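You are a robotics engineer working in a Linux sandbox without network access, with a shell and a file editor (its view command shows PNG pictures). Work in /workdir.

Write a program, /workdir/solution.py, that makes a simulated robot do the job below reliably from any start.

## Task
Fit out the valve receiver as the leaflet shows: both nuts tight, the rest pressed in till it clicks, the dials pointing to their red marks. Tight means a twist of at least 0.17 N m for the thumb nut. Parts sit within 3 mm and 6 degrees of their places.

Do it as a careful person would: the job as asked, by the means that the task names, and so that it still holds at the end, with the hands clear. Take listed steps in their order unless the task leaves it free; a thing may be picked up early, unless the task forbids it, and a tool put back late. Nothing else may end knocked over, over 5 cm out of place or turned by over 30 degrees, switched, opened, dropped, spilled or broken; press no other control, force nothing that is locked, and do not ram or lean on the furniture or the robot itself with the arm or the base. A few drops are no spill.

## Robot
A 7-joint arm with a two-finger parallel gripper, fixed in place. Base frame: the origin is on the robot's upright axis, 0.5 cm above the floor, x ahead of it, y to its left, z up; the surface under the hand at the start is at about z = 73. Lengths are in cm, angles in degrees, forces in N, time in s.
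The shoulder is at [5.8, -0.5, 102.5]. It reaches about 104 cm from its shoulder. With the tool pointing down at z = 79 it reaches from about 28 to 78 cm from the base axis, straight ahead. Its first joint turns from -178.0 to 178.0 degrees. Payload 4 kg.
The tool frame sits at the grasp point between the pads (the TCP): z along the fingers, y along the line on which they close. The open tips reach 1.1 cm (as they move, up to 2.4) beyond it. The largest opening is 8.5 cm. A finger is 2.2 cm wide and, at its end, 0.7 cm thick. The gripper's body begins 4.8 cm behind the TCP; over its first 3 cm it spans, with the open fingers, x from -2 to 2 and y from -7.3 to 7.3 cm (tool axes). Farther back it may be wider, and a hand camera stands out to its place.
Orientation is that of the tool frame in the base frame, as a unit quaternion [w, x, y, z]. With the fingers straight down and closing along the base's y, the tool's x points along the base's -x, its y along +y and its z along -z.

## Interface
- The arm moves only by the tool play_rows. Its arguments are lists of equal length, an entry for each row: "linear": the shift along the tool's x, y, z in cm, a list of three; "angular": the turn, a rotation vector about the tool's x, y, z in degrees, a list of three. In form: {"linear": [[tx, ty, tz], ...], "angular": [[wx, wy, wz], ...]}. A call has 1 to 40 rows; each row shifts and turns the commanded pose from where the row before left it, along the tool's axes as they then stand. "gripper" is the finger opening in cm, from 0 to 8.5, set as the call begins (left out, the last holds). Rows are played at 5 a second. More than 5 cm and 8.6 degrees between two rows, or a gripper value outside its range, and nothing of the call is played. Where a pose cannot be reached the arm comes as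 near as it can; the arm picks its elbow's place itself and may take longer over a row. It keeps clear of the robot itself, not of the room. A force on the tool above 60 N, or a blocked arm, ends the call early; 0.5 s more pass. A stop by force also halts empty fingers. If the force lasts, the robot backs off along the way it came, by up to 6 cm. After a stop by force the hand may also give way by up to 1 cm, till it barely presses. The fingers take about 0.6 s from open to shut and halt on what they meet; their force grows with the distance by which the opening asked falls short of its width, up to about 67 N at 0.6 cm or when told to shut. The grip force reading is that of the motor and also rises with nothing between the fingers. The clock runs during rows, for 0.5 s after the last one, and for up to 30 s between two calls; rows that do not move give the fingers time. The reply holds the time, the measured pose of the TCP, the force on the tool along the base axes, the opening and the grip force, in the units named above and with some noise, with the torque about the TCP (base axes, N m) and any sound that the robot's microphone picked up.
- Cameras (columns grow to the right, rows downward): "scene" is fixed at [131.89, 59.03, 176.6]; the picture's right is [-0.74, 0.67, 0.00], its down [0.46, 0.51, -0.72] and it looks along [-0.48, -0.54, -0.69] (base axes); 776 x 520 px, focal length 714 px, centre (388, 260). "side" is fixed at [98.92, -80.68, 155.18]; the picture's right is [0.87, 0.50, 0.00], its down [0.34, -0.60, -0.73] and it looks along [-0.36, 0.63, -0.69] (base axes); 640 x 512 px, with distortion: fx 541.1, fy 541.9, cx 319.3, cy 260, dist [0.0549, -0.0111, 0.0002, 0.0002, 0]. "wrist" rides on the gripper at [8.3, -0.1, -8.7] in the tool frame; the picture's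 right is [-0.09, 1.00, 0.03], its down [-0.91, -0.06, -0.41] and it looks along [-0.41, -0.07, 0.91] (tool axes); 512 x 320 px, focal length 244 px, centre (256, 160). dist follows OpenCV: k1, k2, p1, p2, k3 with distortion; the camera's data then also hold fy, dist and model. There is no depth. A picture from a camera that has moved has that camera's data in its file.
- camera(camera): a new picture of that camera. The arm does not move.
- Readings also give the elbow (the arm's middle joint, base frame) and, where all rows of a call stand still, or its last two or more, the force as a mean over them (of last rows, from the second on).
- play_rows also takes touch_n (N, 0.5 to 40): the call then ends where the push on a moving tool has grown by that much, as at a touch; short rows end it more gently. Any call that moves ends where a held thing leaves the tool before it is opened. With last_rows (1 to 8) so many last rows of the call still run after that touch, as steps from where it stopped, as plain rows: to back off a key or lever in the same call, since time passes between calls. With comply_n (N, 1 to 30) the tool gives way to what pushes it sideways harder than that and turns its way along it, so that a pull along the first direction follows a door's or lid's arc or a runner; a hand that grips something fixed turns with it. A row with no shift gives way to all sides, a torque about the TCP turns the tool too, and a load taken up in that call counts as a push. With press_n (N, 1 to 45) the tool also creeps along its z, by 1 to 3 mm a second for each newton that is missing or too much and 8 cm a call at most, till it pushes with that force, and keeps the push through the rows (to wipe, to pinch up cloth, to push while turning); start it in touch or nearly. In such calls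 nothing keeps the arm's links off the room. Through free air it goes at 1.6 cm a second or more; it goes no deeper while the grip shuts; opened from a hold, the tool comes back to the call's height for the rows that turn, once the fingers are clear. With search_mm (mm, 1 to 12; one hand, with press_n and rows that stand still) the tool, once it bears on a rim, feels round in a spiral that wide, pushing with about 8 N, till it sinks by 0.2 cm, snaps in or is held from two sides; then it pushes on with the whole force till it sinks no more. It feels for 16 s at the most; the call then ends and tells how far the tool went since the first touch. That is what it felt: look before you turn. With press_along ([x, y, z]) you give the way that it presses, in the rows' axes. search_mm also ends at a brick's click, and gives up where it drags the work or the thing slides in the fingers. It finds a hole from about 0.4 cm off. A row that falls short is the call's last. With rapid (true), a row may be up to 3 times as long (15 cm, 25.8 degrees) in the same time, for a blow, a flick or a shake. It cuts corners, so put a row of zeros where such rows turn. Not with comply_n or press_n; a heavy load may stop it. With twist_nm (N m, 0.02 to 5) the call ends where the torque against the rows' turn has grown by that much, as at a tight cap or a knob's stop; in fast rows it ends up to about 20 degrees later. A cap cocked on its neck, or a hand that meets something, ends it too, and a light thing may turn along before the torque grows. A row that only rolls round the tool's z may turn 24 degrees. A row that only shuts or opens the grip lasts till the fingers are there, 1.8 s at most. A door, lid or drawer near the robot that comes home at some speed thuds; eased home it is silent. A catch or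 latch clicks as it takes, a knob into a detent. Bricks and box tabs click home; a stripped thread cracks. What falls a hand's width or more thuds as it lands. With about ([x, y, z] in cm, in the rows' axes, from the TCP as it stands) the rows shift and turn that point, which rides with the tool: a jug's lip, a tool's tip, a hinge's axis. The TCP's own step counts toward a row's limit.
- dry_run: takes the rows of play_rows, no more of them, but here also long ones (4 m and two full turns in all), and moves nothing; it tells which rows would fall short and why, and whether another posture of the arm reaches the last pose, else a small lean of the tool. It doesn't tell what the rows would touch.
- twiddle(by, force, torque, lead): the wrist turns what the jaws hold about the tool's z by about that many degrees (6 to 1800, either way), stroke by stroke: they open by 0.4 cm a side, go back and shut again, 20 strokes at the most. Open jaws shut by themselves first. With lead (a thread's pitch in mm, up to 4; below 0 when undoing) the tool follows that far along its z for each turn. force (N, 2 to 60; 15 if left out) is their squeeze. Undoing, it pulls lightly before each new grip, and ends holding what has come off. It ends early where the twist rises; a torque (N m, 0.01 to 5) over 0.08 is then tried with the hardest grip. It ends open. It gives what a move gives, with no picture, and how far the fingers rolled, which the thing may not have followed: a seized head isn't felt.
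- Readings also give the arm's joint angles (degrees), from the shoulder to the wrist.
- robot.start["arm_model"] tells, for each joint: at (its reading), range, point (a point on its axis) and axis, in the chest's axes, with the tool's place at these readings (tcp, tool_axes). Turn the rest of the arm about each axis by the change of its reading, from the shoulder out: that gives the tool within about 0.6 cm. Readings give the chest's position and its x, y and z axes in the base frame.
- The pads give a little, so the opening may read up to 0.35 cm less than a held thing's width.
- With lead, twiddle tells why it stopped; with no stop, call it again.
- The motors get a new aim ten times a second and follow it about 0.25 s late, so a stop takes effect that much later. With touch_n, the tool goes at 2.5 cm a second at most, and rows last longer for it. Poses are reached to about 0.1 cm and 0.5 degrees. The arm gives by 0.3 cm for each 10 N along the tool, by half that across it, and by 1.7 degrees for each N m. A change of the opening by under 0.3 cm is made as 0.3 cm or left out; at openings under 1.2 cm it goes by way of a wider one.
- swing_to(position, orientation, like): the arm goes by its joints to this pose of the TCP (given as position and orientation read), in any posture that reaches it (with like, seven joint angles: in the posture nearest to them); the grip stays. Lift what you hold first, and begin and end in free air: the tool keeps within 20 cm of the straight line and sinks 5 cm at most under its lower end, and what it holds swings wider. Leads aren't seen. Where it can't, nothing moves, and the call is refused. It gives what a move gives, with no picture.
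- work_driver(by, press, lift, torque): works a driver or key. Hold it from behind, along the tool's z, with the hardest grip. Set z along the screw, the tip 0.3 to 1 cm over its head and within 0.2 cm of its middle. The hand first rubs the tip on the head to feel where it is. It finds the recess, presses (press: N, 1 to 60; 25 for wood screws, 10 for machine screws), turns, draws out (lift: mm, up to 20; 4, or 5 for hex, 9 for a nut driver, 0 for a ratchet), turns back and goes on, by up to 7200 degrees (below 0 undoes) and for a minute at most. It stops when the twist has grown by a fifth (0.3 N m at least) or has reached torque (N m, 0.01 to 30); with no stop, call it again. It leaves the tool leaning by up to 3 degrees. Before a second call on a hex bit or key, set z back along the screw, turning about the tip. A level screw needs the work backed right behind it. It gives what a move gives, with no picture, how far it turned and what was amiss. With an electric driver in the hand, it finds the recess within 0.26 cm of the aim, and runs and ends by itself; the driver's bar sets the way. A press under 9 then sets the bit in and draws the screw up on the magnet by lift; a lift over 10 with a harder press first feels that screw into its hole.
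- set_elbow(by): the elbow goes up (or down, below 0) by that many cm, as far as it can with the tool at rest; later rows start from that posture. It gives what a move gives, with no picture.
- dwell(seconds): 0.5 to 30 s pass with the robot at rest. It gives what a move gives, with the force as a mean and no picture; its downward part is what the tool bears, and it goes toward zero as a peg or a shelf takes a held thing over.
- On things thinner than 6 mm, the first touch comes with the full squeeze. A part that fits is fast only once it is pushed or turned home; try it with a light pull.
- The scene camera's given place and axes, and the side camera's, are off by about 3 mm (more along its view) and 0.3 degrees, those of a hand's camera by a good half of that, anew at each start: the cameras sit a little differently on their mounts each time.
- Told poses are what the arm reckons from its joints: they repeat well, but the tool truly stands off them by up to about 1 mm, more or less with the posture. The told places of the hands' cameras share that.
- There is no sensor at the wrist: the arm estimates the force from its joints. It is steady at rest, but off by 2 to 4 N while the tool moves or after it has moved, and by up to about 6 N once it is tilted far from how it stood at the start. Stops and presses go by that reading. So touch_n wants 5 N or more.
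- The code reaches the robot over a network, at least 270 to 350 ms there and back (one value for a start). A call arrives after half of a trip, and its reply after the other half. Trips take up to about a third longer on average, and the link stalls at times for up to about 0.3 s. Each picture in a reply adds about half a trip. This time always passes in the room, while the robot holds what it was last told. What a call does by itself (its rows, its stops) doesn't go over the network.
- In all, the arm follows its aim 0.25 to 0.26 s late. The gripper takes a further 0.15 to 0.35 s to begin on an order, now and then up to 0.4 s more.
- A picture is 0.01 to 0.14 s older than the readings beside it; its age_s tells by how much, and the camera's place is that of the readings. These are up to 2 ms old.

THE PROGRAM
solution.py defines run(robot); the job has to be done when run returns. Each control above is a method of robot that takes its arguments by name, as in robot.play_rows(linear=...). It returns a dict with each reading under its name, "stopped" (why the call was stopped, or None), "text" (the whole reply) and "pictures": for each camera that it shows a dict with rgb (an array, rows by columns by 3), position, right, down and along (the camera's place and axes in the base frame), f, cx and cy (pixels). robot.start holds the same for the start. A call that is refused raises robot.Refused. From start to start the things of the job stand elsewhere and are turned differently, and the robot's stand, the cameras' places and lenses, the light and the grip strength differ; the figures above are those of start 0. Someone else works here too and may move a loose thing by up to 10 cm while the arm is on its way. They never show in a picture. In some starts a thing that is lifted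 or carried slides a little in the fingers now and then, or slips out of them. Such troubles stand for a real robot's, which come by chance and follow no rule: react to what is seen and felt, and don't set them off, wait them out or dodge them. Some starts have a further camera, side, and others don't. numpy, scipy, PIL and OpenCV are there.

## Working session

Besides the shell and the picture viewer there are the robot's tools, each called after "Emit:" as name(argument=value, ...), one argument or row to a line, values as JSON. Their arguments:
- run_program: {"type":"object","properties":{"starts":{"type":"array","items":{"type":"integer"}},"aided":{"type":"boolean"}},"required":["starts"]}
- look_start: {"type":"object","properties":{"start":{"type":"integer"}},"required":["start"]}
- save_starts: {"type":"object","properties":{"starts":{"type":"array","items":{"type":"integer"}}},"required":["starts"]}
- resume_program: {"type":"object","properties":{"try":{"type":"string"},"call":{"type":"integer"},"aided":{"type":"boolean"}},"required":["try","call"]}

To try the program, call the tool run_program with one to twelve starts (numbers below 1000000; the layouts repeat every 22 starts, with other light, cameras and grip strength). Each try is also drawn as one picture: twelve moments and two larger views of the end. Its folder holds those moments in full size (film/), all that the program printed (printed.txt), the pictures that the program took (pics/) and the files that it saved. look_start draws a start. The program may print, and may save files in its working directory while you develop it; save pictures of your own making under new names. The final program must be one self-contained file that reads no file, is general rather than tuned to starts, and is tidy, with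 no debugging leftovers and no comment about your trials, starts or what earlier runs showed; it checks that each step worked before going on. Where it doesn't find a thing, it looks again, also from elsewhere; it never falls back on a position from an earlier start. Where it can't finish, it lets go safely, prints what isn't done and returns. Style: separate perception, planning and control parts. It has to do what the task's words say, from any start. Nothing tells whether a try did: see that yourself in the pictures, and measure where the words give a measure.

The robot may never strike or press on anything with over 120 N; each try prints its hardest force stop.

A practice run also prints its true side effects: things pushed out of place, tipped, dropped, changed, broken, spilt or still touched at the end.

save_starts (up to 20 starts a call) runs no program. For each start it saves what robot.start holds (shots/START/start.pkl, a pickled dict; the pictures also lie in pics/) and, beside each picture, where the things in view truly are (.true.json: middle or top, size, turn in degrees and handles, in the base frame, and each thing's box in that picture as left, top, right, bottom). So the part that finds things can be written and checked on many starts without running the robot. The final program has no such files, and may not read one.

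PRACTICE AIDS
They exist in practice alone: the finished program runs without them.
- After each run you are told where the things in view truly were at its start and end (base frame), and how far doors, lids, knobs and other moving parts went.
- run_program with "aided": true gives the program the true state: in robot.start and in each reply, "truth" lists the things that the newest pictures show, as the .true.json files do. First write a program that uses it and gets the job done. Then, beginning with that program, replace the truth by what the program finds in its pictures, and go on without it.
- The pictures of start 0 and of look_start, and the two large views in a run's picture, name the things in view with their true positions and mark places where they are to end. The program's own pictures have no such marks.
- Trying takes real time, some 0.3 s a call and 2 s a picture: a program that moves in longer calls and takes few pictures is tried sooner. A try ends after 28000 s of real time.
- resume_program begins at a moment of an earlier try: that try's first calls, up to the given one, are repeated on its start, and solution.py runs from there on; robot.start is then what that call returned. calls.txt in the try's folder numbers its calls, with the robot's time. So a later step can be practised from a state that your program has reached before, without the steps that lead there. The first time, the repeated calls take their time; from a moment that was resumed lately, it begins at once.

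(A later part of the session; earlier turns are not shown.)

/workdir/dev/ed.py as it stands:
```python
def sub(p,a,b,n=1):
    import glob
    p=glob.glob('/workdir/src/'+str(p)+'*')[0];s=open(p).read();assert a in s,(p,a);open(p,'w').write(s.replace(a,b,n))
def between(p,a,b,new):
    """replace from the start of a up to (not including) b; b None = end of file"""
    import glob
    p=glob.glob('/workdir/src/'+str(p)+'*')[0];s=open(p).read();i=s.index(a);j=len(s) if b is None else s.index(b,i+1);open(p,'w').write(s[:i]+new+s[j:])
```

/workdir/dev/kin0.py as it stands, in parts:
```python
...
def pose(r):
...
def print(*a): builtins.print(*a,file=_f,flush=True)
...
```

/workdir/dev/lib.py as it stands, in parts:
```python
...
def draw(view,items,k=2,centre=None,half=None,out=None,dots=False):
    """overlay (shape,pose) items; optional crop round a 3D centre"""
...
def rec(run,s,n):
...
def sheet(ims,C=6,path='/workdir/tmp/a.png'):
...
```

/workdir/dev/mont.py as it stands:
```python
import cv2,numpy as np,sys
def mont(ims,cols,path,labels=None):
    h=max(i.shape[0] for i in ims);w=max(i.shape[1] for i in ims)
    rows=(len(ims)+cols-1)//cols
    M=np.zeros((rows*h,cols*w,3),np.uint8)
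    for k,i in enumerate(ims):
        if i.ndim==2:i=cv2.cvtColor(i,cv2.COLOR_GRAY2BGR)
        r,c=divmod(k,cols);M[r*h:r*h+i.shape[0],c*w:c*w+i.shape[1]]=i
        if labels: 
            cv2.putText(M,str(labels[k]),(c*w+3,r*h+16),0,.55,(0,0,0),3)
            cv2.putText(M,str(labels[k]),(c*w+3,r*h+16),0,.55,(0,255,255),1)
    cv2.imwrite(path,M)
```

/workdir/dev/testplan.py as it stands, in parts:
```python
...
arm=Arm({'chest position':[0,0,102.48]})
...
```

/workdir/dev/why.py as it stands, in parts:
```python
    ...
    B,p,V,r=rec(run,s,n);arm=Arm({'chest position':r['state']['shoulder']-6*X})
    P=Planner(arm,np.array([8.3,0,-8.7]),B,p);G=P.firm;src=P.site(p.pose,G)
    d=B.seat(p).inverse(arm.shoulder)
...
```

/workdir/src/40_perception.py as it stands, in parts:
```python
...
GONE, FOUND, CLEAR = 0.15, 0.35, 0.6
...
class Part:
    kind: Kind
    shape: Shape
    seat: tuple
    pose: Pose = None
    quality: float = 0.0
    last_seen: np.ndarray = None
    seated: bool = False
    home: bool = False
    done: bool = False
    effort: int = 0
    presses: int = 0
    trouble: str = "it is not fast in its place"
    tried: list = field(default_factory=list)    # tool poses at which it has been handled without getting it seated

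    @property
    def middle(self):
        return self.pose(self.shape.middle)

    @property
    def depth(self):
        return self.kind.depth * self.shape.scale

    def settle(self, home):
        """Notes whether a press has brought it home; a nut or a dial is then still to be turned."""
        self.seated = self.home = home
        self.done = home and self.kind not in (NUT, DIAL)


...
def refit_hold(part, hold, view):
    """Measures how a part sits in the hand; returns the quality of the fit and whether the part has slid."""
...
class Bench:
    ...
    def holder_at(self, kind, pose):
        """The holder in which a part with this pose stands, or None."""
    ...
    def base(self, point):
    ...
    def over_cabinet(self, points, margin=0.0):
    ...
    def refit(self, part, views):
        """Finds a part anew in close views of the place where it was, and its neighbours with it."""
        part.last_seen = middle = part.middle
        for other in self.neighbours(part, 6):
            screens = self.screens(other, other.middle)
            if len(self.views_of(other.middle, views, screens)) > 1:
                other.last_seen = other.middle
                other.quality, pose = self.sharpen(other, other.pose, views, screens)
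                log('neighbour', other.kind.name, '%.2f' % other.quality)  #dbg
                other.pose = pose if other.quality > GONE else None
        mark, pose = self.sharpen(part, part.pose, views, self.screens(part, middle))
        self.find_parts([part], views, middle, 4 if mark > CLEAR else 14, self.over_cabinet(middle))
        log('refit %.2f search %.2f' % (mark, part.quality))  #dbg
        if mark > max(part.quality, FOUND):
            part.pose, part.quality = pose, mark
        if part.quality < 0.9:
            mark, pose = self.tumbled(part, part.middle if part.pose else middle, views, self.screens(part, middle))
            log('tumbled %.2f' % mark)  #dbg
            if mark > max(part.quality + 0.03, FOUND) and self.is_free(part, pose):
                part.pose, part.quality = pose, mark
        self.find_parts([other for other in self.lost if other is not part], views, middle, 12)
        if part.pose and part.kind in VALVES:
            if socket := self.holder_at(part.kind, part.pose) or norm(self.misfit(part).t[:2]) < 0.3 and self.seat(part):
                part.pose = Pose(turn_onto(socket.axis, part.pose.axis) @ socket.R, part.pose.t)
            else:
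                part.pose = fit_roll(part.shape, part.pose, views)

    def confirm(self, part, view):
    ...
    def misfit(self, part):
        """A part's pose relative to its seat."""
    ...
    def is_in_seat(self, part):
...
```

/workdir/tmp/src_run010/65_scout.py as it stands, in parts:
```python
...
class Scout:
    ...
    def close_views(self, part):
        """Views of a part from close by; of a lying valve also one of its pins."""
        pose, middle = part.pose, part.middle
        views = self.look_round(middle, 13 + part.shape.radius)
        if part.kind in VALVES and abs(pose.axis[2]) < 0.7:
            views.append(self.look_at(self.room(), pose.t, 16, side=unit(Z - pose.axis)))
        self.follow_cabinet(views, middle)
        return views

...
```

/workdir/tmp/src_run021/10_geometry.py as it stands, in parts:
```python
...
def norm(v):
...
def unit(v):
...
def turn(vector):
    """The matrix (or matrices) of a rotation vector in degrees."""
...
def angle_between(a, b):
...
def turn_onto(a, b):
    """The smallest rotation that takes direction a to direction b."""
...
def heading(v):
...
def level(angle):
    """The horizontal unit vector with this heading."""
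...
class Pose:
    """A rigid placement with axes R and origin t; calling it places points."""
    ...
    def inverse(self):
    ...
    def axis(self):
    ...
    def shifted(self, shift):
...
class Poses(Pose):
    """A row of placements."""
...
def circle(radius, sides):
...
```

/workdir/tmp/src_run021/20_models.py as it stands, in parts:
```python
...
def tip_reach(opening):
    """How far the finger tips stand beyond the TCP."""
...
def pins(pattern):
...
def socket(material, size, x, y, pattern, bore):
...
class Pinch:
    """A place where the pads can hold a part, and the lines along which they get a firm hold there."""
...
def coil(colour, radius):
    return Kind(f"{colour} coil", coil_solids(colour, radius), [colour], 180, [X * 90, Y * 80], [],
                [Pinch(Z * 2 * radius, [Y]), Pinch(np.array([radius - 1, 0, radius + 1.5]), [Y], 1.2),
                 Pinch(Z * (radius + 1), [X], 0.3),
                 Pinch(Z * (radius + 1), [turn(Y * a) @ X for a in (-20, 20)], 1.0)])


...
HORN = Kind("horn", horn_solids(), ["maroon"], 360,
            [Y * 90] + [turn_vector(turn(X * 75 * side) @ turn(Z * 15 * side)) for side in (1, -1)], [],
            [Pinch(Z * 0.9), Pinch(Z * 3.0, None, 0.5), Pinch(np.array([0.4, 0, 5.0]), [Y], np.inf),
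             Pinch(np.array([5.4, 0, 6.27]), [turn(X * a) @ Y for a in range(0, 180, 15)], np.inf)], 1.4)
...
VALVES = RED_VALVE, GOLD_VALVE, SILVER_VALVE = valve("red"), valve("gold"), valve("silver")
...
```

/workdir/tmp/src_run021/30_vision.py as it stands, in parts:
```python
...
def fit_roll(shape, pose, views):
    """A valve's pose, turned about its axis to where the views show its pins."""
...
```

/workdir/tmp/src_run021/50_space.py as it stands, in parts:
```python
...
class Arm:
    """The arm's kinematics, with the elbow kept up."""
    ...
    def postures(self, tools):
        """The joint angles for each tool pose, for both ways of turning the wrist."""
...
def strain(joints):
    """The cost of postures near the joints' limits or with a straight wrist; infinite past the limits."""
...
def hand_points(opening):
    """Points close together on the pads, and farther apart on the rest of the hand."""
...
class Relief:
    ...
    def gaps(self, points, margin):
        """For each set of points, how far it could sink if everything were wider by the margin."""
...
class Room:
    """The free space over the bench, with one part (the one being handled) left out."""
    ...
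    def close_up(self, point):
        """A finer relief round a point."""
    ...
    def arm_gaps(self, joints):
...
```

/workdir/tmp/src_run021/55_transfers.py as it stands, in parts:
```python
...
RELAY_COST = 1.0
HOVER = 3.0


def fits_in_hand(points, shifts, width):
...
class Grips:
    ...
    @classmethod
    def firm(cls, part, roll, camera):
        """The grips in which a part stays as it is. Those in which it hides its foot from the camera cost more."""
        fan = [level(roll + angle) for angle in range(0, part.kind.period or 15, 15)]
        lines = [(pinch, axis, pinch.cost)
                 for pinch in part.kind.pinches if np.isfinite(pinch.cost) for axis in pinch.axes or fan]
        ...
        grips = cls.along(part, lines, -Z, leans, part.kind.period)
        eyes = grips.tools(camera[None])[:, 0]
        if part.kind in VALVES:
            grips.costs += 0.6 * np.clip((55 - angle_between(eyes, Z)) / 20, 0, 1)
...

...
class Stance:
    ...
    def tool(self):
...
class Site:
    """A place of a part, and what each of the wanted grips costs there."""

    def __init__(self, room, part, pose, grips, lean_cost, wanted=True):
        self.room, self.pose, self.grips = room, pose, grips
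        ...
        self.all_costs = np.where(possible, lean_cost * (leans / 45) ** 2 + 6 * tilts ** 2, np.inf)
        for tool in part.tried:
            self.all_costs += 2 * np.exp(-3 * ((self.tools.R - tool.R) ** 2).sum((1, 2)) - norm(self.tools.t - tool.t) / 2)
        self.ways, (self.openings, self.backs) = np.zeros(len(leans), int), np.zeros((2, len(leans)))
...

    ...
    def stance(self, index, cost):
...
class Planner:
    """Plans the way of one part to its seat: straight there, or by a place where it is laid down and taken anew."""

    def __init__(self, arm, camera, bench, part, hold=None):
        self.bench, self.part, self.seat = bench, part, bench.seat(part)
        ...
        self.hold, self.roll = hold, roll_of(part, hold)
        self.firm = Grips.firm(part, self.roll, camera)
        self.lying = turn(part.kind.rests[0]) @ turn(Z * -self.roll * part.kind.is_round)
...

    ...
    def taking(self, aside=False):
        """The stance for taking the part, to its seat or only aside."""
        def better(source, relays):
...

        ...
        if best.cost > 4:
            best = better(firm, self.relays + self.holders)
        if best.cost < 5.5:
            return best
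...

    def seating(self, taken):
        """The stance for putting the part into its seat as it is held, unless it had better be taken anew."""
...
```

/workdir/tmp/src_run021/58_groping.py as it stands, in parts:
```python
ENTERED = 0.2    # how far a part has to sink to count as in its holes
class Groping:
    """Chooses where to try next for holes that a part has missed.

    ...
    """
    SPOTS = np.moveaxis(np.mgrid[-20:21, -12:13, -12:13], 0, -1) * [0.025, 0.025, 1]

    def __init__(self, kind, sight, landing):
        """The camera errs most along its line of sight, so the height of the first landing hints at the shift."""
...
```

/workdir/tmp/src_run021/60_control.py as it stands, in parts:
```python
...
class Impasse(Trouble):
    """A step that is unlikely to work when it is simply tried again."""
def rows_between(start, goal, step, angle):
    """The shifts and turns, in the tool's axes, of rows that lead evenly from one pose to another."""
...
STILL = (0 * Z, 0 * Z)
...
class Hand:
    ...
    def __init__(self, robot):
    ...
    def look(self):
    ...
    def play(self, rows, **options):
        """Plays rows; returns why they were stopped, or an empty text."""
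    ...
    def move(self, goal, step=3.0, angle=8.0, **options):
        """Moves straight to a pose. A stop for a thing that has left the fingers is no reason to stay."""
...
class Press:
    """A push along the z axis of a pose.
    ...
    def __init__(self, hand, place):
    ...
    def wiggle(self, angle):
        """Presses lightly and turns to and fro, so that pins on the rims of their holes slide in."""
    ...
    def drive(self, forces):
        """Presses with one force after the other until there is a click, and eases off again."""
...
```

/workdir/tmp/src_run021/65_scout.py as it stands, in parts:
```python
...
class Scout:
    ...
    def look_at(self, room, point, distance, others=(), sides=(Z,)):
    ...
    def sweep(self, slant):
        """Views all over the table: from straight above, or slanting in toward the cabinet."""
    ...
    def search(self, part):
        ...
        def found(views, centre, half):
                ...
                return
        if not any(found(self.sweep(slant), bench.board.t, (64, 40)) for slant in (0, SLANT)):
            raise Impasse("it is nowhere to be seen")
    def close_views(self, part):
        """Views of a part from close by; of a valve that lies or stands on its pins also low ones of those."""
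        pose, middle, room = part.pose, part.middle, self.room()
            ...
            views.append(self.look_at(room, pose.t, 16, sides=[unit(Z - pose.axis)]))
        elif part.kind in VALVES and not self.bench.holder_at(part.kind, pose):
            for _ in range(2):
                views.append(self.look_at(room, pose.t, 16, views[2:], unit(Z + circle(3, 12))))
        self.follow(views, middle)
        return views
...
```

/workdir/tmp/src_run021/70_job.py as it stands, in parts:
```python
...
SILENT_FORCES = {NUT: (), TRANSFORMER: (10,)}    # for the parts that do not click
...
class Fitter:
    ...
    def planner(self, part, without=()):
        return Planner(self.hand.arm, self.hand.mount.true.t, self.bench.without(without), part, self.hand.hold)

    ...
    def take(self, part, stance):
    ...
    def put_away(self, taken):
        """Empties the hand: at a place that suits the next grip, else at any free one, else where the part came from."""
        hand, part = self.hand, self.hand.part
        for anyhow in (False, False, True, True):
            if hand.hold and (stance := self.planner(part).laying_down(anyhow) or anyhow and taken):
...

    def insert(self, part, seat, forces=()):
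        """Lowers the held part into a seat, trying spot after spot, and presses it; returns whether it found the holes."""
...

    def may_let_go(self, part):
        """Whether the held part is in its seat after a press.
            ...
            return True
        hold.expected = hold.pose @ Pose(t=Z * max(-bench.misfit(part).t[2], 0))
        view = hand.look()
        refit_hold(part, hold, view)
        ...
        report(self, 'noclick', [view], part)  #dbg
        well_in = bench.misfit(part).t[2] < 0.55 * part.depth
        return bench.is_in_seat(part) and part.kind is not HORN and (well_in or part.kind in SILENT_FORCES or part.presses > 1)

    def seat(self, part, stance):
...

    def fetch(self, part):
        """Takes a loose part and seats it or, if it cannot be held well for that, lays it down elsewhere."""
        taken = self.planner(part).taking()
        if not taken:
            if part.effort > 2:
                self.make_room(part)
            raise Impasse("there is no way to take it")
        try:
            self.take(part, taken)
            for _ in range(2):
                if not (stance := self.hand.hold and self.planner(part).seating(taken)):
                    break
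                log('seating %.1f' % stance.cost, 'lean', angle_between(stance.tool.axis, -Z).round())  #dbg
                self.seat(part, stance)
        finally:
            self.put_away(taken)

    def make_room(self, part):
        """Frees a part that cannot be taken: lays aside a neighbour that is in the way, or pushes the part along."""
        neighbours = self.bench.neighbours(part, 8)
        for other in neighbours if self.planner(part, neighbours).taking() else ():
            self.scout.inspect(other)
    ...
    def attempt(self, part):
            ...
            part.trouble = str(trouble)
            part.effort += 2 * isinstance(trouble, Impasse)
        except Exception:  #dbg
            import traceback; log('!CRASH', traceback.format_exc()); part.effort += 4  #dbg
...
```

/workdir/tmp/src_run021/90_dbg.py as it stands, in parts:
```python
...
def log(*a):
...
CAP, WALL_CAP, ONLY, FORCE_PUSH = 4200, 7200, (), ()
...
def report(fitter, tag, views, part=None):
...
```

```bash
cd /workdir; cat > tmp/e1.py <<'E'
import sys;sys.path.insert(0,'dev')
from ed import *
# --- groping
between(58,'    def __init__(self, kind, sight, landing):',None,'''    def __init__(self, kind, sight, doubt):
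        self.sight = sight
        self.spread = doubt * np.array([0.1 if sight[2] < -0.35 else 0.2, 0.05, 3.5 if kind in VALVES else 0.5 * kind.play + 0.01])
        self.slack = np.array([0.09, 0.09, 1.5 * kind.play + 0.01])
        self.hints, self.untried = 0, 1
        self.drifts, self.heights = [], {}

    def hint(self, spot, seen, weight):
        """Notes where the camera puts a part that stands on the surface at a spot.

        The camera errs most along its line of sight, so the height that it gives tells of its error.
        """
        sight = self.sight
        error = np.clip(seen[2] * sight[2] * norm(sight[:2]) / (sight[2] ** 2 + 0.06), -0.5, 0.5)
        holes = (spot - seen) * [1, 1, 0] + X * error
        self.hints += weight * (1 + ((self.SPOTS - holes) / self.spread) ** 2 / 3).prod(-1) ** -2

    def missed(self, aimed, reached, height):
        """Notes a try: where it was aimed, and where and how low the part got when it was pressed."""
        self.drifts.append(reached - aimed)
        self.heights[tuple(aimed)] = height
        for spot in (aimed, reached):
            self.untried *= 1 - 0.6 * np.exp(-norm((self.SPOTS - spot) / self.slack) ** 4)

    def next_spot(self, surface):
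        """A spot where the part turns out to have sunk below the surface, or else the likeliest one."""
        lowest = min(self.heights, key=self.heights.get)
        if self.heights[lowest] < surface - ENTERED:
            return np.array(lowest)
        likeliest = gaussian_filter(self.hints * self.untried, self.slack / [0.05, 0.05, 2]).argmax()
        return self.SPOTS.reshape(-1, 3)[likeliest] - np.mean(self.drifts, 0) / 2
''')
sub(58,'np.mgrid[-20:21, -12:13, -12:13]','np.mgrid[-28:29, -20:21, -14:15]')
between(70,'    def insert(self, part, seat, forces=()):','    def may_let_go','''    def see_miss(self, part, on_base, mouth):
        """Where the camera sees the held part's foot, pressed on a seat, from the seat's mouth; None if the part has tipped."""
        hand, bench = self.hand, self.bench
        view, hold = hand.look(), replace(hand.hold, expected=hand.hold.pose)
        mark, _ = refit_hold(part, hold, view)
        (bench.refit_cabinet if bench.over_cabinet(mouth.t) else bench.refit_board)([view], mouth.t)
        report(self, 'stuck', [view], part)  #dbg
        if mark > FOUND and angle_between(hold.pose.axis, hand.hold.pose.axis) > 6:
            hand.hold = replace(hold, expected=hold.pose)
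            return None
        seat, foot = bench.base(mouth.t) @ on_base, Z * part.shape.bounds[0]
        return (part.pose(foot) - seat(foot + Z * part.depth)) @ mouth.R

    def insert(self, part, seat, forces=()):
        """Lowers the held part into a seat, trying spot after spot, and presses it; returns whether it found the holes."""
        def tool_at(spot, height):
            return (seat @ Pose(turn(Z * spot[2]))).shifted(mouth([*spot[:2], height]) - seat.t) @ hand.hold.pose.inverse

        hand, spot, landings = self.hand, np.zeros(3), [-0.2]
        on_base = self.bench.base(seat.t).inverse @ seat
        sight = (seat.t - hand.tool(hand.mount.true.t)) @ seat.R
        groping = Groping(part.kind, unit(sight), min(1 + 0.5 * part.misses, 2.5))
        mouth, hand.clicked = seat @ Pose(turn(Z * heading(sight)), Z * part.depth), False
        top = tool_at(spot, 0.2)
        for poke in range(12):
            way_down = rows_between(top, tool_at(spot, -part.depth - 0.3), 0.12, 1)
            hand.play(rows_between(hand.tool, top, 0.3, 3) + [STILL] + way_down, touch_n=11)
            press, landing = Press(hand, Pose(seat.R, part.pose.t)), mouth.inverse(part.pose.t)[2]
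            surface = max(landings[-1], landing)
            at = mouth.inverse(part.pose.t)  #dbg
            if not hand.clicked and landing > surface - ENTERED:
                press.wiggle(part.kind.play)
            reached = mouth.inverse(part.pose.t)
            log('poke', spot, at, reached, 'elev %.0f' % (angle_between(sight, Z) - 90))  #dbg
            if hand.clicked or reached[2] <= surface - ENTERED:
                if self.bench.parts.index(part) in FORCE_PUSH: forces = ()  #dbg
                press.drive(forces)
                return True
            seen = self.see_miss(part, on_base, mouth)
            log('seen', seen)  #dbg
            if seen is None:
                break
            if not poke:
                groping.hint(spot, Z * landing, 1)
            groping.hint(reached, seen, 0.5)
            groping.missed(spot, np.r_[reached[:2], spot[2]], reached[2])
            landings.append(landing)
            spot = groping.next_spot(landing)
            top = tool_at(spot, surface + 0.35)
            hand.move(hand.tool.shifted(seat.axis * 1.6), 0.55)
        else:
            part.misses += 1
        hand.move(hand.tool.shifted(seat.axis * HOVER))
        return False

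''')
sub(40,"    presses: int = 0\n","    misses: int = 0\n    presses: int = 0\n")
# --- may_let_go
sub(70,'''        hold.expected = hold.pose @ Pose(t=Z * max(-bench.misfit(part).t[2], 0))
''','''        slide = max(-bench.misfit(part).t[2], 0)
        hold.expected = hold.pose @ Pose(t=Z * slide)
''')
sub(70,'''        well_in = bench.misfit(part).t[2] < 0.55 * part.depth
        return bench.is_in_seat(part) and part.kind is not HORN and (well_in or part.kind in SILENT_FORCES or part.presses > 1)
''','''        if slide > 1 or part.kind is HORN or not bench.is_in_seat(part):
            return False
        return bench.misfit(part).t[2] < 0.55 * part.depth or part.kind in SILENT_FORCES or part.presses > 1
''')
sub(20,'''                 Pinch(Z * (radius + 1), [X], 0.3),
                 Pinch(Z * (radius + 1), [turn(Y * a) @ X for a in (-20, 20)], 1.0)])''','''                 Pinch(Z * (radius + 1), [X], 2 * radius - 3.9),
                 Pinch(Z * (radius + 1), [turn(Y * a) @ X for a in (-20, 20)], 2 * radius - 3.2)])''')
# --- holder height
sub(40,'''        if part.pose and part.kind in VALVES:
            if socket := self.holder_at(part.kind, part.pose) or norm(self.misfit(part).t[:2]) < 0.3 and self.seat(part):
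                part.pose = Pose(turn_onto(socket.axis, part.pose.axis) @ socket.R, part.pose.t)
            else:
                part.pose = fit_roll(part.shape, part.pose, views)
''','''        if part.pose and (holder := self.holder_at(part.kind, part.pose)):
            part.pose = part.pose.shifted(Z * (holder.t - part.pose.t))
        if part.pose and part.kind in VALVES:
            if socket := self.socket_of(part):
                part.pose = Pose(turn_onto(socket.axis, part.pose.axis) @ socket.R, part.pose.t)
            else:
                part.pose = fit_roll(part.shape, part.pose, views)

    def socket_of(self, part):
        """The holder or seat in which a part stands, if any."""
        in_seat = norm(self.misfit(part).t[:2]) < 0.3 and self.misfit(part).t[2] < 0.75 * part.depth
        return self.seat(part) if in_seat else self.holder_at(part.kind, part.pose)

    def hides_turn(self, part):
        """Whether it cannot be seen how a part is turned: so it is with a valve that stands on its pins."""
        return part.kind in VALVES and part.pose.axis[2] > 0.7 and not self.socket_of(part)
''')
sub(65,'''        """Views of a part from close by; of a valve that lies or stands on its pins also low ones of those."""''','''        """Views of a part from close by; of a lying valve also one of its pins."""''')
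sub(65,'''        elif part.kind in VALVES and not self.bench.holder_at(part.kind, pose):
            for _ in range(2):
                views.append(self.look_at(room, pose.t, 16, views[2:], unit(Z + circle(3, 12))))
''','')
sub(65,'''        if not any(found(self.sweep(slant)''','''        part.effort += 2
        if not any(found(self.sweep(slant)''')
sub(55,"            best = better(firm, self.relays + self.holders)\n","            best = better(firm, self.relays + ([] if aside else self.holders))\n")
between(70,'    def fetch(self, part):','    def make_room','''    def fetch(self, part):
        """Takes a loose part and seats it or, if it cannot be held well for that, lays it down elsewhere."""
        blind = self.bench.hides_turn(part)
        taken = self.planner(part).taking(aside=blind)
        if not taken:
            if part.effort > 2:
                self.make_room(part)
            raise Impasse("there is no way to take it")
        if blind:
            taken.hold.cost = np.inf
        try:
            self.take(part, taken)
            for _ in range(3):
                if not (stance := self.hand.hold and self.planner(part).seating(taken)):
                    break
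                log('seating %.1f' % stance.cost, 'lean', angle_between(stance.tool.axis, -Z).round())  #dbg
                self.seat(part, stance)
        finally:
            self.put_away(taken)

''')
E
python tmp/e1.py; grep -n "hold.cost\|\.cost" src/70_job.py src/60_control.py
```

```text
src/70_job.py:53:            hold.cost, hold.expected = planned.cost, firm
src/70_job.py:58:        log('plan', 'direct' if stance.direct else 'relay', '%.1f' % stance.cost, 'lean', angle_between(stance.tool.axis, -Z).round(), stance.hold.contact, stance.opening, part.kind.name, 'back', stance.back)  #dbg
src/70_job.py:82:                log('laying %.1f' % stance.cost, 'anyhow' * anyhow, 'back' * (stance is taken), stance.part.t, stance.part.R[2])  #dbg
src/70_job.py:211:            taken.hold.cost = np.inf
src/70_job.py:217:                log('seating %.1f' % stance.cost, 'lean', angle_between(stance.tool.axis, -Z).round())  #dbg
src/70_job.py:249:        log('stroke %.1f' % stance.cost, span, 'lean', angle_between(stance.tool.axis, -Z).round(), stance.hold.contact)  #dbg
```

```bash
cd /workdir; cat > tmp/e2.py <<'E'
import sys;sys.path.insert(0,'dev')
from ed import *
sub(40,'''        in_seat = norm(self.misfit(part).t[:2]) < 0.3 and self.misfit(part).t[2] < 0.75 * part.depth
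        return self.seat(part) if in_seat else self.holder_at(part.kind, part.pose)
''','''        return self.seat(part) if self.is_in_seat(part) else self.holder_at(part.kind, part.pose)
''')
sub(70,'''        else:
            part.misses += 1
''','''        else:
            part.misses += 1
            if part.misses % 2 == 0:    # the part is to be laid down and measured anew
                hand.hold.cost = np.inf
''')
sub(70,"for anyhow in (False, False, True, True):","for anyhow in (False, False, False, True, True):")
sub(55,"HOVER = 3.0\n","HOVER = 3.0\nEYE = np.array([[8.3, 0, -8.7]])    # about where the wrist camera sits on the hand\n")
sub(55,"def firm(cls, part, roll, camera):","def firm(cls, part, roll):")
sub(55,"grips.tools(camera[None])[:, 0]","grips.tools(EYE)[:, 0]")
sub(55,"def __init__(self, arm, camera, bench, part, hold=None):","def __init__(self, arm, bench, part, hold=None):")
sub(55,"Grips.firm(part, self.roll, camera)","Grips.firm(part, self.roll)")
sub(70,"Planner(self.hand.arm, self.hand.mount.true.t, ","Planner(self.hand.arm, ")
sub(55,'''        for tool in part.tried:
''','''        sight_lines = pose.t + unit(self.tools(EYE) - pose.t) * np.arange(2.5, 11, 0.7)[:, None]
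        self.all_costs += min(care, 1) ** 2 * (self.around.gaps(sight_lines, 0.0) < 0)
        for tool in part.tried:
''')
sub(55,'''    """A place of a part, and what each of the wanted grips costs there."""

    def __init__(self, room, part, pose, grips, lean_cost, wanted=True):''','''    """A place of a part, and what each of the wanted grips costs there. Care weighs a leaning tool and a blocked view."""

    def __init__(self, room, part, pose, grips, care, wanted=True):''')
sub(55,'lean_cost','care',99)
E
python tmp/e2.py; sed -i 's/Planner(arm,np.array(\[8.3,0,-8.7\]),/Planner(arm,/' dev/why.py; grep -n "Planner(" dev/*.py; cd dev; python why.py 21_51:116; cd ..; W=512 C=3 python dev/show.py 21_51:116; grep -n "silver" runs/021_start51/log.txt | head -20
```

```text
dev/horn1.py:5:    P=Planner(arm,np.array([8.3,0,-8.7]),B,p);G=P.firm;src=P.site(p.pose,G)
dev/horn2.py:6:    P=Planner(arm,np.array([8.3,0,-8.7]),B,p);T=P.taking();d=B.seat(p).inverse(arm.shoulder);G=P.firm
dev/t2.py:5:P=Planner(arm,np.array([8.3,0,-8.7]),B,p);G=P.firm
dev/t3.py:4:    P=Planner(arm,np.array([8.3,0,-8.7]),B,p);G=Grips.makeshift(p)
dev/t4.py:8:        arm=Arm({'chest position':r['state']['shoulder']-6*X});T=Planner(arm,np.array([8.3,0,-8.7]),B,p).taking();print('  plan',T.direct,T.cost)
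dev/testplan.py:11:        P=Planner(arm,np.array([8.3,0,-8.7]),B,p);T=P.taking();n=p.kind.name[:5]
dev/testplan.py:19:                p.pose=p.pose.shifted(r[2]);P=Planner(arm,np.array([8.3,0,-8.7]),B,p);T=P.taking();out.append(f'rake {r[2]} lean {angle_between(r[0].axis,-Z):.0f} -> {T.cost:.1f} ({time.time()-t0:.1f}s)')
dev/why.py:7:    P=Planner(arm,B,p);G=P.firm;src=P.site(p.pose,G)
== 21_51:116 silver valve seat 51 h174 src dist 95 up [-0.45  0.89  0.07] on board [-28.6  25.3   0.9] cab [48.8  1.8 -5.7] relay 1.3
goal L0: 0(0.6) | L12: 0(0.5),30(0.5),60(1.1),90(2.2),120(1.2),150(0.6),180(0.7),210(0.6),240(1.4),270(1.7),300(0.5),330(0.5) | L24: 0(0.4),30(0.5),60(1.0),90(2.4),120(1.9),150(1.4),180(1.5),210(1.1),240(2.1),270(1.6),300(0.4),330(0.4) | L33: 0(3.3),30(0.5),60(0.9),90(2.2),120(2.5),150(2.0),180(2.3),210(2.0),240(2.8),270(1.5),300(0.5),330(3.1) | L40: 30(3.4),60(1.1),90(2.3),150(2.7),180(3.0),210(2.6),240(4.3),270(1.8),300(1.3) | L46: 30(4.2),60(1.4),90(2.6),240(4.6),270(2.0),300(1.5) | L55: 60(2.1),90(3.0),240(5.6),270(2.6),300(5.9) | L65: 60(2.8),90(3.6),270(4.4) | L78: 60(7.0),90(4.2),270(6.5) | L90: 90(5.9)
src 
   relay inf None None True
   relay inf None None False
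plan direct inf
37:   silver valve q 0.94 true-est [0.03 0.1  0.13] tilt 85/86 yaw -6.0/-4
1268:== silver valve attempt 1 call 882 t 2047 cpu 136 wall 2953
1278:d116_inspect_silvervalve q 0.98 true-est [ 0.1   0.03 -0.04] tilt 85/86 yaw -6.0/-6
1282:== silver valve attempt 4 call 892 t 2072 cpu 141 wall 2979
1292:d117_inspect_silvervalve q 0.82 true-est [0.05 0.04 0.11] tilt 85/86 yaw -6.0/5
1306:== silver valve attempt 7 call 909 t 2127 cpu 153 wall 3038
1318:d118_inspect_silvervalve q 0.94 true-est [0.1  0.01 0.01] tilt 85/86 yaw -7.0/1
1332:== silver valve attempt 10 call 928 t 2187 cpu 165 wall 3100
1344:d119_inspect_silvervalve q 0.83 true-est [0.06 0.07 0.01] tilt 85/86 yaw -9.0/1
1358:== silver valve attempt 13 call 947 t 2244 cpu 176 wall 3163
1371:d120_inspect_silvervalve q 0.77 true-est [ 0.06  0.04 -0.03] tilt 85/86 yaw -9.0/1
1377:== silver valve attempt 16 call 959 t 2275 cpu 191 wall 3207
1389:d121_inspect_silvervalve q 0.78 true-est [-0.    0.11  0.07] tilt 85/85 yaw -9.0/1
1395:== silver valve attempt 19 call 970 t 2317 cpu 208 wall 3257
1406:d122_inspect_silvervalve q 0.76 true-est [ 0.02  0.06 -0.02] tilt 85/86 yaw -9.0/-0
```

Emit:
look_start(
  start=51,
)

```text
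time: 0.0
position: [42.45, 17.63, 101.84]
orientation: [0.0, 0.0, 1.0, 0.0]
contact_force: [0.0, 0.0, 0.0]
torque: [0.0, 0.0, 0.0]
grip_width: 8.53
grasp_force: 0.2
joint angles: [-3.0, 19.1, -38.8, 93.3, 12.4, 72.0, 141.9]
elbow: [19.31, -1.39, 142.39]
chest position: [-0.01, 0.0, 102.48]
chest axes: [[1.0, -0.0001, 0.0], [0.0001, 1.0, 0.0], [0.0, 0.0, 1.0]]
pictures: runs/022_start51/pics/000_scene.png, runs/022_start51/pics/000_wrist.png, runs/022_start51/pics/000_side.png
```

View /workdir/runs/022_start51/pics/000_scene.png

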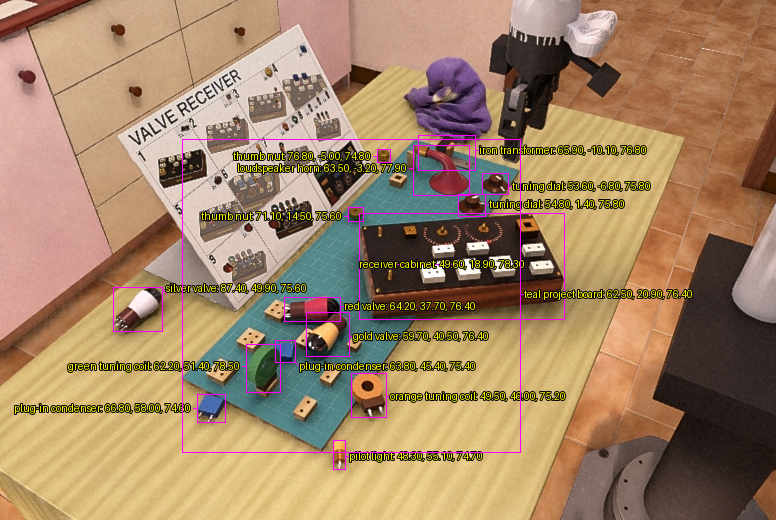

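```bash
cd /workdir/dev; sed -i 's/Planner(arm,np.array(\[8.3,0,-8.7\]),/Planner(arm,/g' testplan.py; cat > t6.py <<'E'
from lib import *
B,p,V,r=rec(21,51,116);arm=Arm({'chest position':r['state']['shoulder']-6*X})
L=B.leaflet
print('valve in leaflet frame',L.inverse(p.pose.t),L.inverse(p.middle),'axis',p.pose.axis@L.R,'shoulder',L.inverse(arm.shoulder),'table',B.table)
print('base: middle',p.middle,'axis',p.pose.axis, 'shoulder',arm.shoulder)
print('table outline in leaflet',L.inverse(B.table_outline)[:,:2].round())
ims=[draw(v,[(p.shape,p.pose),(B.leaflet_shape,L)],1.5) for v in V]
sheet(ims,2)
E
python t6.py
```

```text
valve in leaflet frame [-31.78  12.42   1.68] [-28.67  12.19   1.89] axis [ 0.99 -0.08  0.07] shoulder [ 19.98 -69.86  28.74] table 73.97714843047453
base: middle [87.3  49.87 75.64] axis [-0.06 -1.    0.07] shoulder [  5.99   0.   102.48]
table outline in leaflet [[-55.  19.]
 [-55. -50.]
 [ 56. -50.]
 [ 63. -35.]
 [ 64. -32.]
 [ 64. -30.]
 [ 63.  19.]]
```

View /workdir/tmp/a.png

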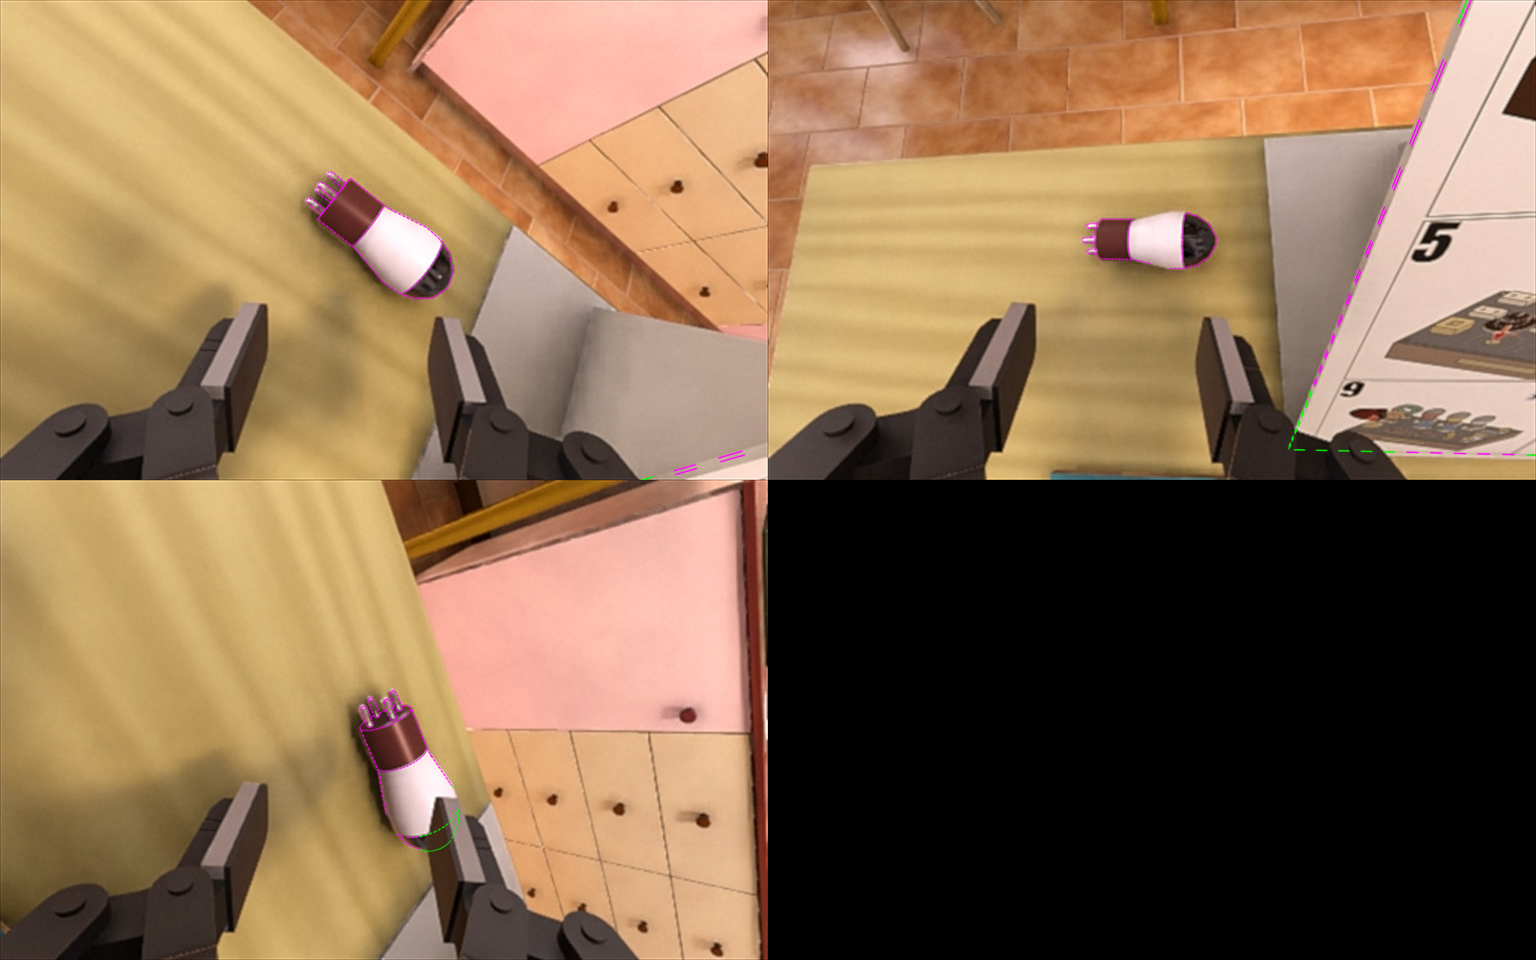

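```bash
cd /workdir/dev; grep -n -A12 "== silver valve attempt 1 " ../runs/010_start29/log.txt | grep -v "   \. " | cut -c1-200; grep -n "silver" ../runs/010_start29/log.txt | cut -c1-200 | head -20; cat > t6.py <<'E'
from lib import *
B,p,V,r=rec(21,51,116);arm=Arm({'chest position':r['state']['shoulder']-6*X})
print('scale',B.scale)
room=Room(arm,B,p);a=p.pose.axis;c=p.pose(Z*4.9*B.scale);w=3.6*B.scale
h=unit(np.cross(a,Z));u=np.cross(h,a);u*=np.sign(u[2])
for tilt in range(-60,61,3):
  y=h*np.cos(np.radians(tilt))+u*np.sin(np.radians(tilt))
  res=[]
  for sg in (1,-1):
    for lean in range(-80,81,4):
        z=turn(y*lean)@unit(-Z+y*y[2]);R=np.c_[np.cross(sg*y,z),sg*y,z]
        for side in (-.75,0,.75):
          for depth in (1.3,.9,.6,.35,.1,-.1,-.2,-.3,-.4,-.6):
            T=Poses(R[None],(c-R@[side,0,tip_reach(w)-depth])[None])
            q=arm.postures(T);s=strain(q).min()
            if not np.isfinite(s): continue
            pads,body=hand_points(round(w+.45,2))
            if room.close_up(c).gaps(T(pads),0.0)[0]<.05: continue
            res.append((depth,lean,sg,side,round(s,1),round(float(room.relief.gaps(T(body),.4)[0]),1),round(float(room.arm_gaps(q[0])[0]),1)));break
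  ok=[x for x in res if x[5]>.2]
  if res: print(tilt,'best',max(res),'bodyok',max(ok) if ok else None,'armok',max([x for x in ok if x[6]>.5],default=None))
E
python t6.py
```

```text
1523:== silver valve attempt 1 call 1107 t 2544 cpu 107 wall 4475
1531-cabinet unseen
1532-refit 1.05 search 1.10 board z 74.79 support 0.52
1533-d116_inspect_silvervalve q 0.72 true-est [ 0.11 -0.04  0.09] tilt 85/86 yaw 166.0/-4
1534-plan makeshift 5.5 lean 47.0 [-0.75 -0.    2.05] 6.6 silver valve
36:   silver valve q 1.00 true-est [0.05 0.07 0.12] tilt 85/87 yaw 166.0/-4
1523:== silver valve attempt 1 call 1107 t 2544 cpu 107 wall 4475
1533:d116_inspect_silvervalve q 0.72 true-est [ 0.11 -0.04  0.09] tilt 85/86 yaw 166.0/-4
1534:plan makeshift 5.5 lean 47.0 [-0.75 -0.    2.05] 6.6 silver valve
1540:d117_hover_silvervalve q 0.79 true-est [0.1  0.01 0.09] tilt 85/86 yaw 166.0/-4
1546:d118_lifted_silvervalve q 0.03 true-est [-0.71  0.01 -0.  ] tilt 85/86 yaw 136.0/-5
1555:== silver valve attempt 2 call 1133 t 2619 cpu 114 wall 4554
1568:d119_inspect_silvervalve q 0.89 true-est [-0.09 -0.07 -0.06] tilt 85/85 yaw -39.0/-29
1569:plan direct 1.4 lean 50.0 [0.   0.   1.43] 5.3 silver valve
1576:d120_hover_silvervalve q 1.10 true-est [-0.09 -0.09 -0.06] tilt 85/85 yaw -39.0/-29
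1582:d121_lifted_silvervalve q 0.77 true-est [-0.12 -0.11 -0.06] tilt 85/84 yaw -39.0/-28
1593:d122_seat_silvervalve q 0.66 true-est [-0.1  -0.04 -0.13] tilt 4/3 yaw 38.0/127
1597:d123_seat_silvervalve q 0.61 true-est [-0.08 -0.12 -0.08] tilt 3/2 yaw 39.0/127
1602:d124_stuck_silvervalve q 0.54 true-est [-0.1  0.  -0.1] tilt 4/3 yaw 39.0/127
1684:d125_done_silvervalve q 0.23 true-est [0.08 0.07 0.13] tilt 3/2 yaw 37.0/37
scale 0.9695142169617127
-48 best (-0.6, -4, 1, 0.75, 0.6, -2.2, 9.3) bodyok None armok None
-45 best (-0.4, -8, 1, 0.75, 0.4, -4.0, 9.9) bodyok None armok None
-42 best (-0.2, -12, 1, 0.75, 0.4, -6.2, 10.1) bodyok None armok None
-39 best (-0.1, -16, 1, 0.75, 0.5, -8.5, 6.9) bodyok None armok None
-36 best (-0.1, -20, 1, 0.75, 0.9, -10.2, 4.9) bodyok None armok None
-33 best (0.1, -28, 1, 0.75, 0.9, -13.7, 1.8) bodyok None armok None
-30 best (-0.6, -36, 1, 0.75, 0.9, -16.3, -0.4) bodyok None armok None
```

```bash
cd /workdir/dev; sed -n 1534,1556p ../runs/010_start29/log.txt | cut -c1-220; cat > t6.py <<'E'
from lib import *
B,p,V,r=rec(21,51,116);arm=Arm({'chest position':r['state']['shoulder']-6*X})
room=Room(arm,B,p);a=p.pose.axis;c=p.pose(Z*4.9*B.scale);cloud=p.pose(p.shape.cloud)[::4]
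reach=heading(c-arm.shoulder)
for dh in range(-30,31,10):
 for tilt in (-28,-14,0,14,28):
  y=unit(level(reach+90+dh)+Z*np.tan(np.radians(tilt)))
  res=[]
  for sg in (1,-1):
    for lean in (-70,-60,-52,-45,45,52,60,70):
        z=turn(y*lean)@unit(-Z+y*y[2]);R=np.c_[np.cross(sg*y,z),sg*y,z]
        for side in (-.75,0,.75):
          for depth in (1.3,.9,.6,.35,.1,-.15):
            o=(cloud-c)@R;m=(np.abs(o[:,0]+side)<1.1)&(o[:,2]<depth)&(o[:,2]>depth-3.75)
            w=round(np.ptp(o[m,1]),1);mid=(o[m,1].max()+o[m,1].min())/2
            if w>8: continue
            T=Poses(R[None],(c-R@[side,-mid,tip_reach(w)-depth])[None])
            q=arm.postures(T);s=strain(q).min()
            if not np.isfinite(s): continue
            pads,body=hand_points(round(w+.45,2))
            if room.close_up(c).gaps(T(pads),0.0)[0]<.05: continue
            res.append((depth,w,lean,sg,side,round(s,1),round(float(room.relief.gaps(T(body),.4)[0]),1),round(float(room.arm_gaps(q[0])[0]),1)))
  ok=[x for x in res if x[6]>.2 and x[7]>.5]
  if res: print(dh,tilt,'skew %.0f'%abs(90-angle_between(y,a)),'best',max(res,key=lambda x:x[6]),'ok',max(ok) if ok else None)
E
python t6.py
```

```text
plan makeshift 5.5 lean 47.0 [-0.75 -0.    2.05] 6.6 silver valve
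   . 1118 2578.8 play_ {'n': 2, 'd': [0.0, 0.0, 0.0], 'gripper': 6.6} p [78.98, 54.27, 81.49] F [-1.91, -0.11, 0.38] T [0.13, -0.15, 0.09] g 6.59 0.0 q [48, 80, 3, 26, 50, 43, -6] 
   . 1119 2580.5 play_ {'n': 3, 'd': [1.78, 4.43, -3.63]} p [79.02, 54.26, 87.53] F [-0.8, -1.6, 0.8] T [0.36, 0.08, 0.19] g 6.59 0.1 q [47, 76, 1, 26, 48, 46, 0] 
   . 1120 2583.8 swing {} p [84.23, 53.54, 86.29] F [-2.3, -2.4, 0.9] T [0.4, -0.07, 0.04] g 6.59 0.1 q [35, 78, -2, 18, 7, 37, 13] 
   . 1121 2587.0 play_ {'n': 6, 'd': [-4.08, -1.46, 4.1], 'touch_n': 12} p [84.21, 53.55, 80.44] F [-2.0, 0.5, 1.2] T [0.01, -0.11, -0.14] g 6.59 0.1 q [35, 82, -1, 21, 8, 31, 11] 
hover shift [ 0.03 -0.05 -0.  ]
d117_hover_silvervalve q 0.79 true-est [0.1  0.01 0.09] tilt 85/86 yaw 166.0/-4
   . 1123 2589.9 play_ {'n': 8, 'd': [-2.21, 0.02, 2.22], 'touch_n': 7} p [84.72, 53.02, 77.29] F [-0.8, -2.2, 0.6] T [0.31, -0.01, 0.2] g 6.59 0.1 q [34, 85, -2, 19, 8, 29, 12] 
   . 1124 2592.2 play_ {'n': 2, 'd': [0.0, 0.0, 0.0], 'gripper': 0.0} p [84.77, 53.02, 77.34] F [-0.86, -1.63, 0.9] T [0.2, 0.04, 0.1] g 2.83 31.1 q [34, 85, -2, 18, 8, 30, 12] 
width 2.83 for 4.8 arrived True
   . 1125 2594.5 play_ {'n': 7, 'd': [2.06, 0.73, -2.06], 'touch_n': 25} p [84.77, 53.05, 80.29] F [-1.1, -2.4, 1.1] T [0.3, 0.11, 0.14] g 2.83 32.2 q [34, 83, -2, 19, 8, 32, 12] 
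hold q 0.03 [-0.01  0.04  0.  ] [-0.5  -0.08  0.61] other 0.08 [-0.18  0.61 -0.09] [ -8.5  -10.53  17.93] 
d118_lifted_silvervalve q 0.03 true-est [-0.71  0.01 -0.  ] tilt 85/86 yaw 136.0/-5
laying 0.3   [ 45.42 -24.01  75.27]
   . 1127 2601.1 play_ {'n': 13, 'd': [18.88, 7.29, -31.01]} p [77.69, 48.02, 116.25] F [-1.2, -1.2, 1.7] T [0.09, 0.11, 0.03] g 2.83 31.7 q [34, 54, -4, 16, 7, 63, 15] 
   . 1128 2605.7 swing {} p [75.49, 6.88, 95.03] F [-0.7, -1.8, -0.2] T [0.29, -0.01, 0.1] g 2.83 31.2 q [12, 49, 0, 52, 16, 67, -56] 
   . 1129 2610.3 swing {} p [45.53, -22.38, 86.5] F [1.2, -2.5, -2.5] T [0.01, 0.17, -0.39] g 2.83 30.8 q [-10, 43, 3, 88, 27, 71, -128] 
   . 1130 2613.5 play_ {'n': 7, 'd': [-3.33, -0.54, 4.98], 'touch_n': 12} p [45.65, -22.3, 80.41] F [-0.8, -3.1, -0.6] T [0.3, -0.17, -0.21] g 2.83 31.4 q [-10, 49, 3, 89, 28, 64, -132] 
   . 1131 2615.9 play_ {'n': 8, 'd': [-1.51, -0.22, 2.43], 'touch_n': 7} p [45.67, -22.33, 77.68] F [0.5, -3.0, 2.3] T [0.28, 0.09, -0.38] g 2.83 31.0 q [-9, 52, 4, 90, 28, 60, -133] 
   . 1132 2617.7 play_ {'n': 2, 'd': [0.0, 0.0, 0.0], 'gripper': 4.7} p [45.69, -22.28, 77.63] F [0.92, -2.97, 0.9] T [0.21, 0.1, -0.37] g 4.67 0.1 q [-9, 52, 4, 90, 28, 60, -133] 
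   . 1133 2619.2 play_ {'n': 3, 'd': [1.62, -0.0, -2.53]} p [45.91, -22.42, 80.61] F [-0.3, -1.4, 0.0] T [0.04, -0.1, -0.28] g 4.67 0.1 q [-9, 49, 4, 89, 28, 64, -131] 
== silver valve attempt 2 call 1133 t 2619 cpu 114 wall 4554
   . 1134 2620.6 play_ {'n': 3, 'd': [3.22, 0.48, -5.04]} p [45.85, -22.4, 86.55] F [0.3, -1.8, -1.0] T [0.03, 0.0, -0.4] g 4.67 0.2 q [-10, 43, 2, 87, 27, 71, -128] 
-30 0 skew 84 best (-0.15, 7.6, -70, 1, 0.75, 0.1, -10.8, 2.6) ok None
-30 14 skew 72 best (-0.15, 6.5, -70, 1, 0.75, 0.0, -12.2, 2.7) ok None
-30 28 skew 58 best (-0.15, 4.9, -60, 1, 0.75, 0.0, -14.1, 4.8) ok None
-20 -14 skew 73 best (-0.15, 7.3, -60, 1, 0.75, 0.1, -10.6, 5.1) ok None
-20 0 skew 75 best (-0.15, 6.8, -60, 1, -0.75, 0.0, -12.8, 4.5) ok None
-20 14 skew 67 best (-0.15, 5.5, -70, 1, 0.75, 0.0, -14.2, 2.7) ok None
-20 28 skew 55 best (-0.15, 4.6, -60, 1, 0.75, 0.4, -16.1, 4.8) ok None
-10 -14 skew 64 best (-0.15, 6.8, -52, 1, 0.75, 0.0, -12.0, 7.4) ok None
-10 0 skew 65 best (-0.15, 5.1, -70, 1, 0.75, 0.0, -14.7, 2.9) ok None
-10 14 skew 60 best (-0.15, 4.8, -70, 1, 0.75, 0.6, -16.4, 2.5) ok None
-10 28 skew 50 best (-0.15, 4.3, -60, 1, 0.75, 0.2, -18.3, 3.8) ok None
0 -14 skew 55 best (-0.15, 5.4, -45, 1, 0.75, 0.1, -13.8, 9.5) ok None
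0 0 skew 56 best (-0.15, 4.6, -52, -1, -0.75, 0.5, -16.7, 5.0) ok None
0 14 skew 52 best (-0.15, 4.4, -70, 1, 0.75, 0.1, -18.4, -1.6) ok None
0 28 skew 44 best (-0.15, 4.1, -70, 1, 0.75, 0.0, -20.2, -2.6) ok None
10 -28 skew 42 best (-0.15, 4.3, -52, 1, 0.75, 0.4, -11.4, 6.8) ok None
10 -14 skew 45 best (0.6, 5.4, -45, 1, 0.75, 1.0, -15.1, 5.7) ok None
10 0 skew 46 best (-0.15, 4.2, -52, 1, 0, 0.3, -18.6, 2.5) ok None
10 14 skew 43 best (-0.15, 4.0, -70, 1, 0.75, 0.0, -20.4, -0.1) ok None
10 28 skew 37 best (-0.15, 3.9, -70, 1, 0.75, 0.0, -22.0, -3.0) ok None
20 -28 skew 33 best (-0.15, 4.0, -45, 1, 0.75, 0.5, -12.8, 7.4) ok None
20 -14 skew 36 best (0.1, 4.1, -45, 1, 0.75, 0.0, -17.0, 3.8) ok None
20 0 skew 36 best (-0.15, 3.9, -45, 1, -0.75, 0.2, -20.3, 0.0) ok None
20 14 skew 33 best (-0.15, 3.8, -60, 1, 0.75, 0.0, -22.2, -4.8) ok None
20 28 skew 29 best (0.1, 3.8, -70, 1, 0.75, 0.0, -23.8, -7.6) ok None
30 -28 skew 25 best (0.1, 3.8, -45, 1, 0.75, 0.4, -14.6, 4.4) ok None
30 -14 skew 26 best (-0.15, 3.7, -45, 1, 0.75, 0.0, -17.9, 1.2) ok None
30 0 skew 26 best (-0.15, 3.7, -60, 1, 0.75, 0.0, -22.2, -5.0) ok None
30 14 skew 24 best (-0.15, 3.6, -70, 1, 0.75, 0.6, -24.0, -9.9) ok None
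```

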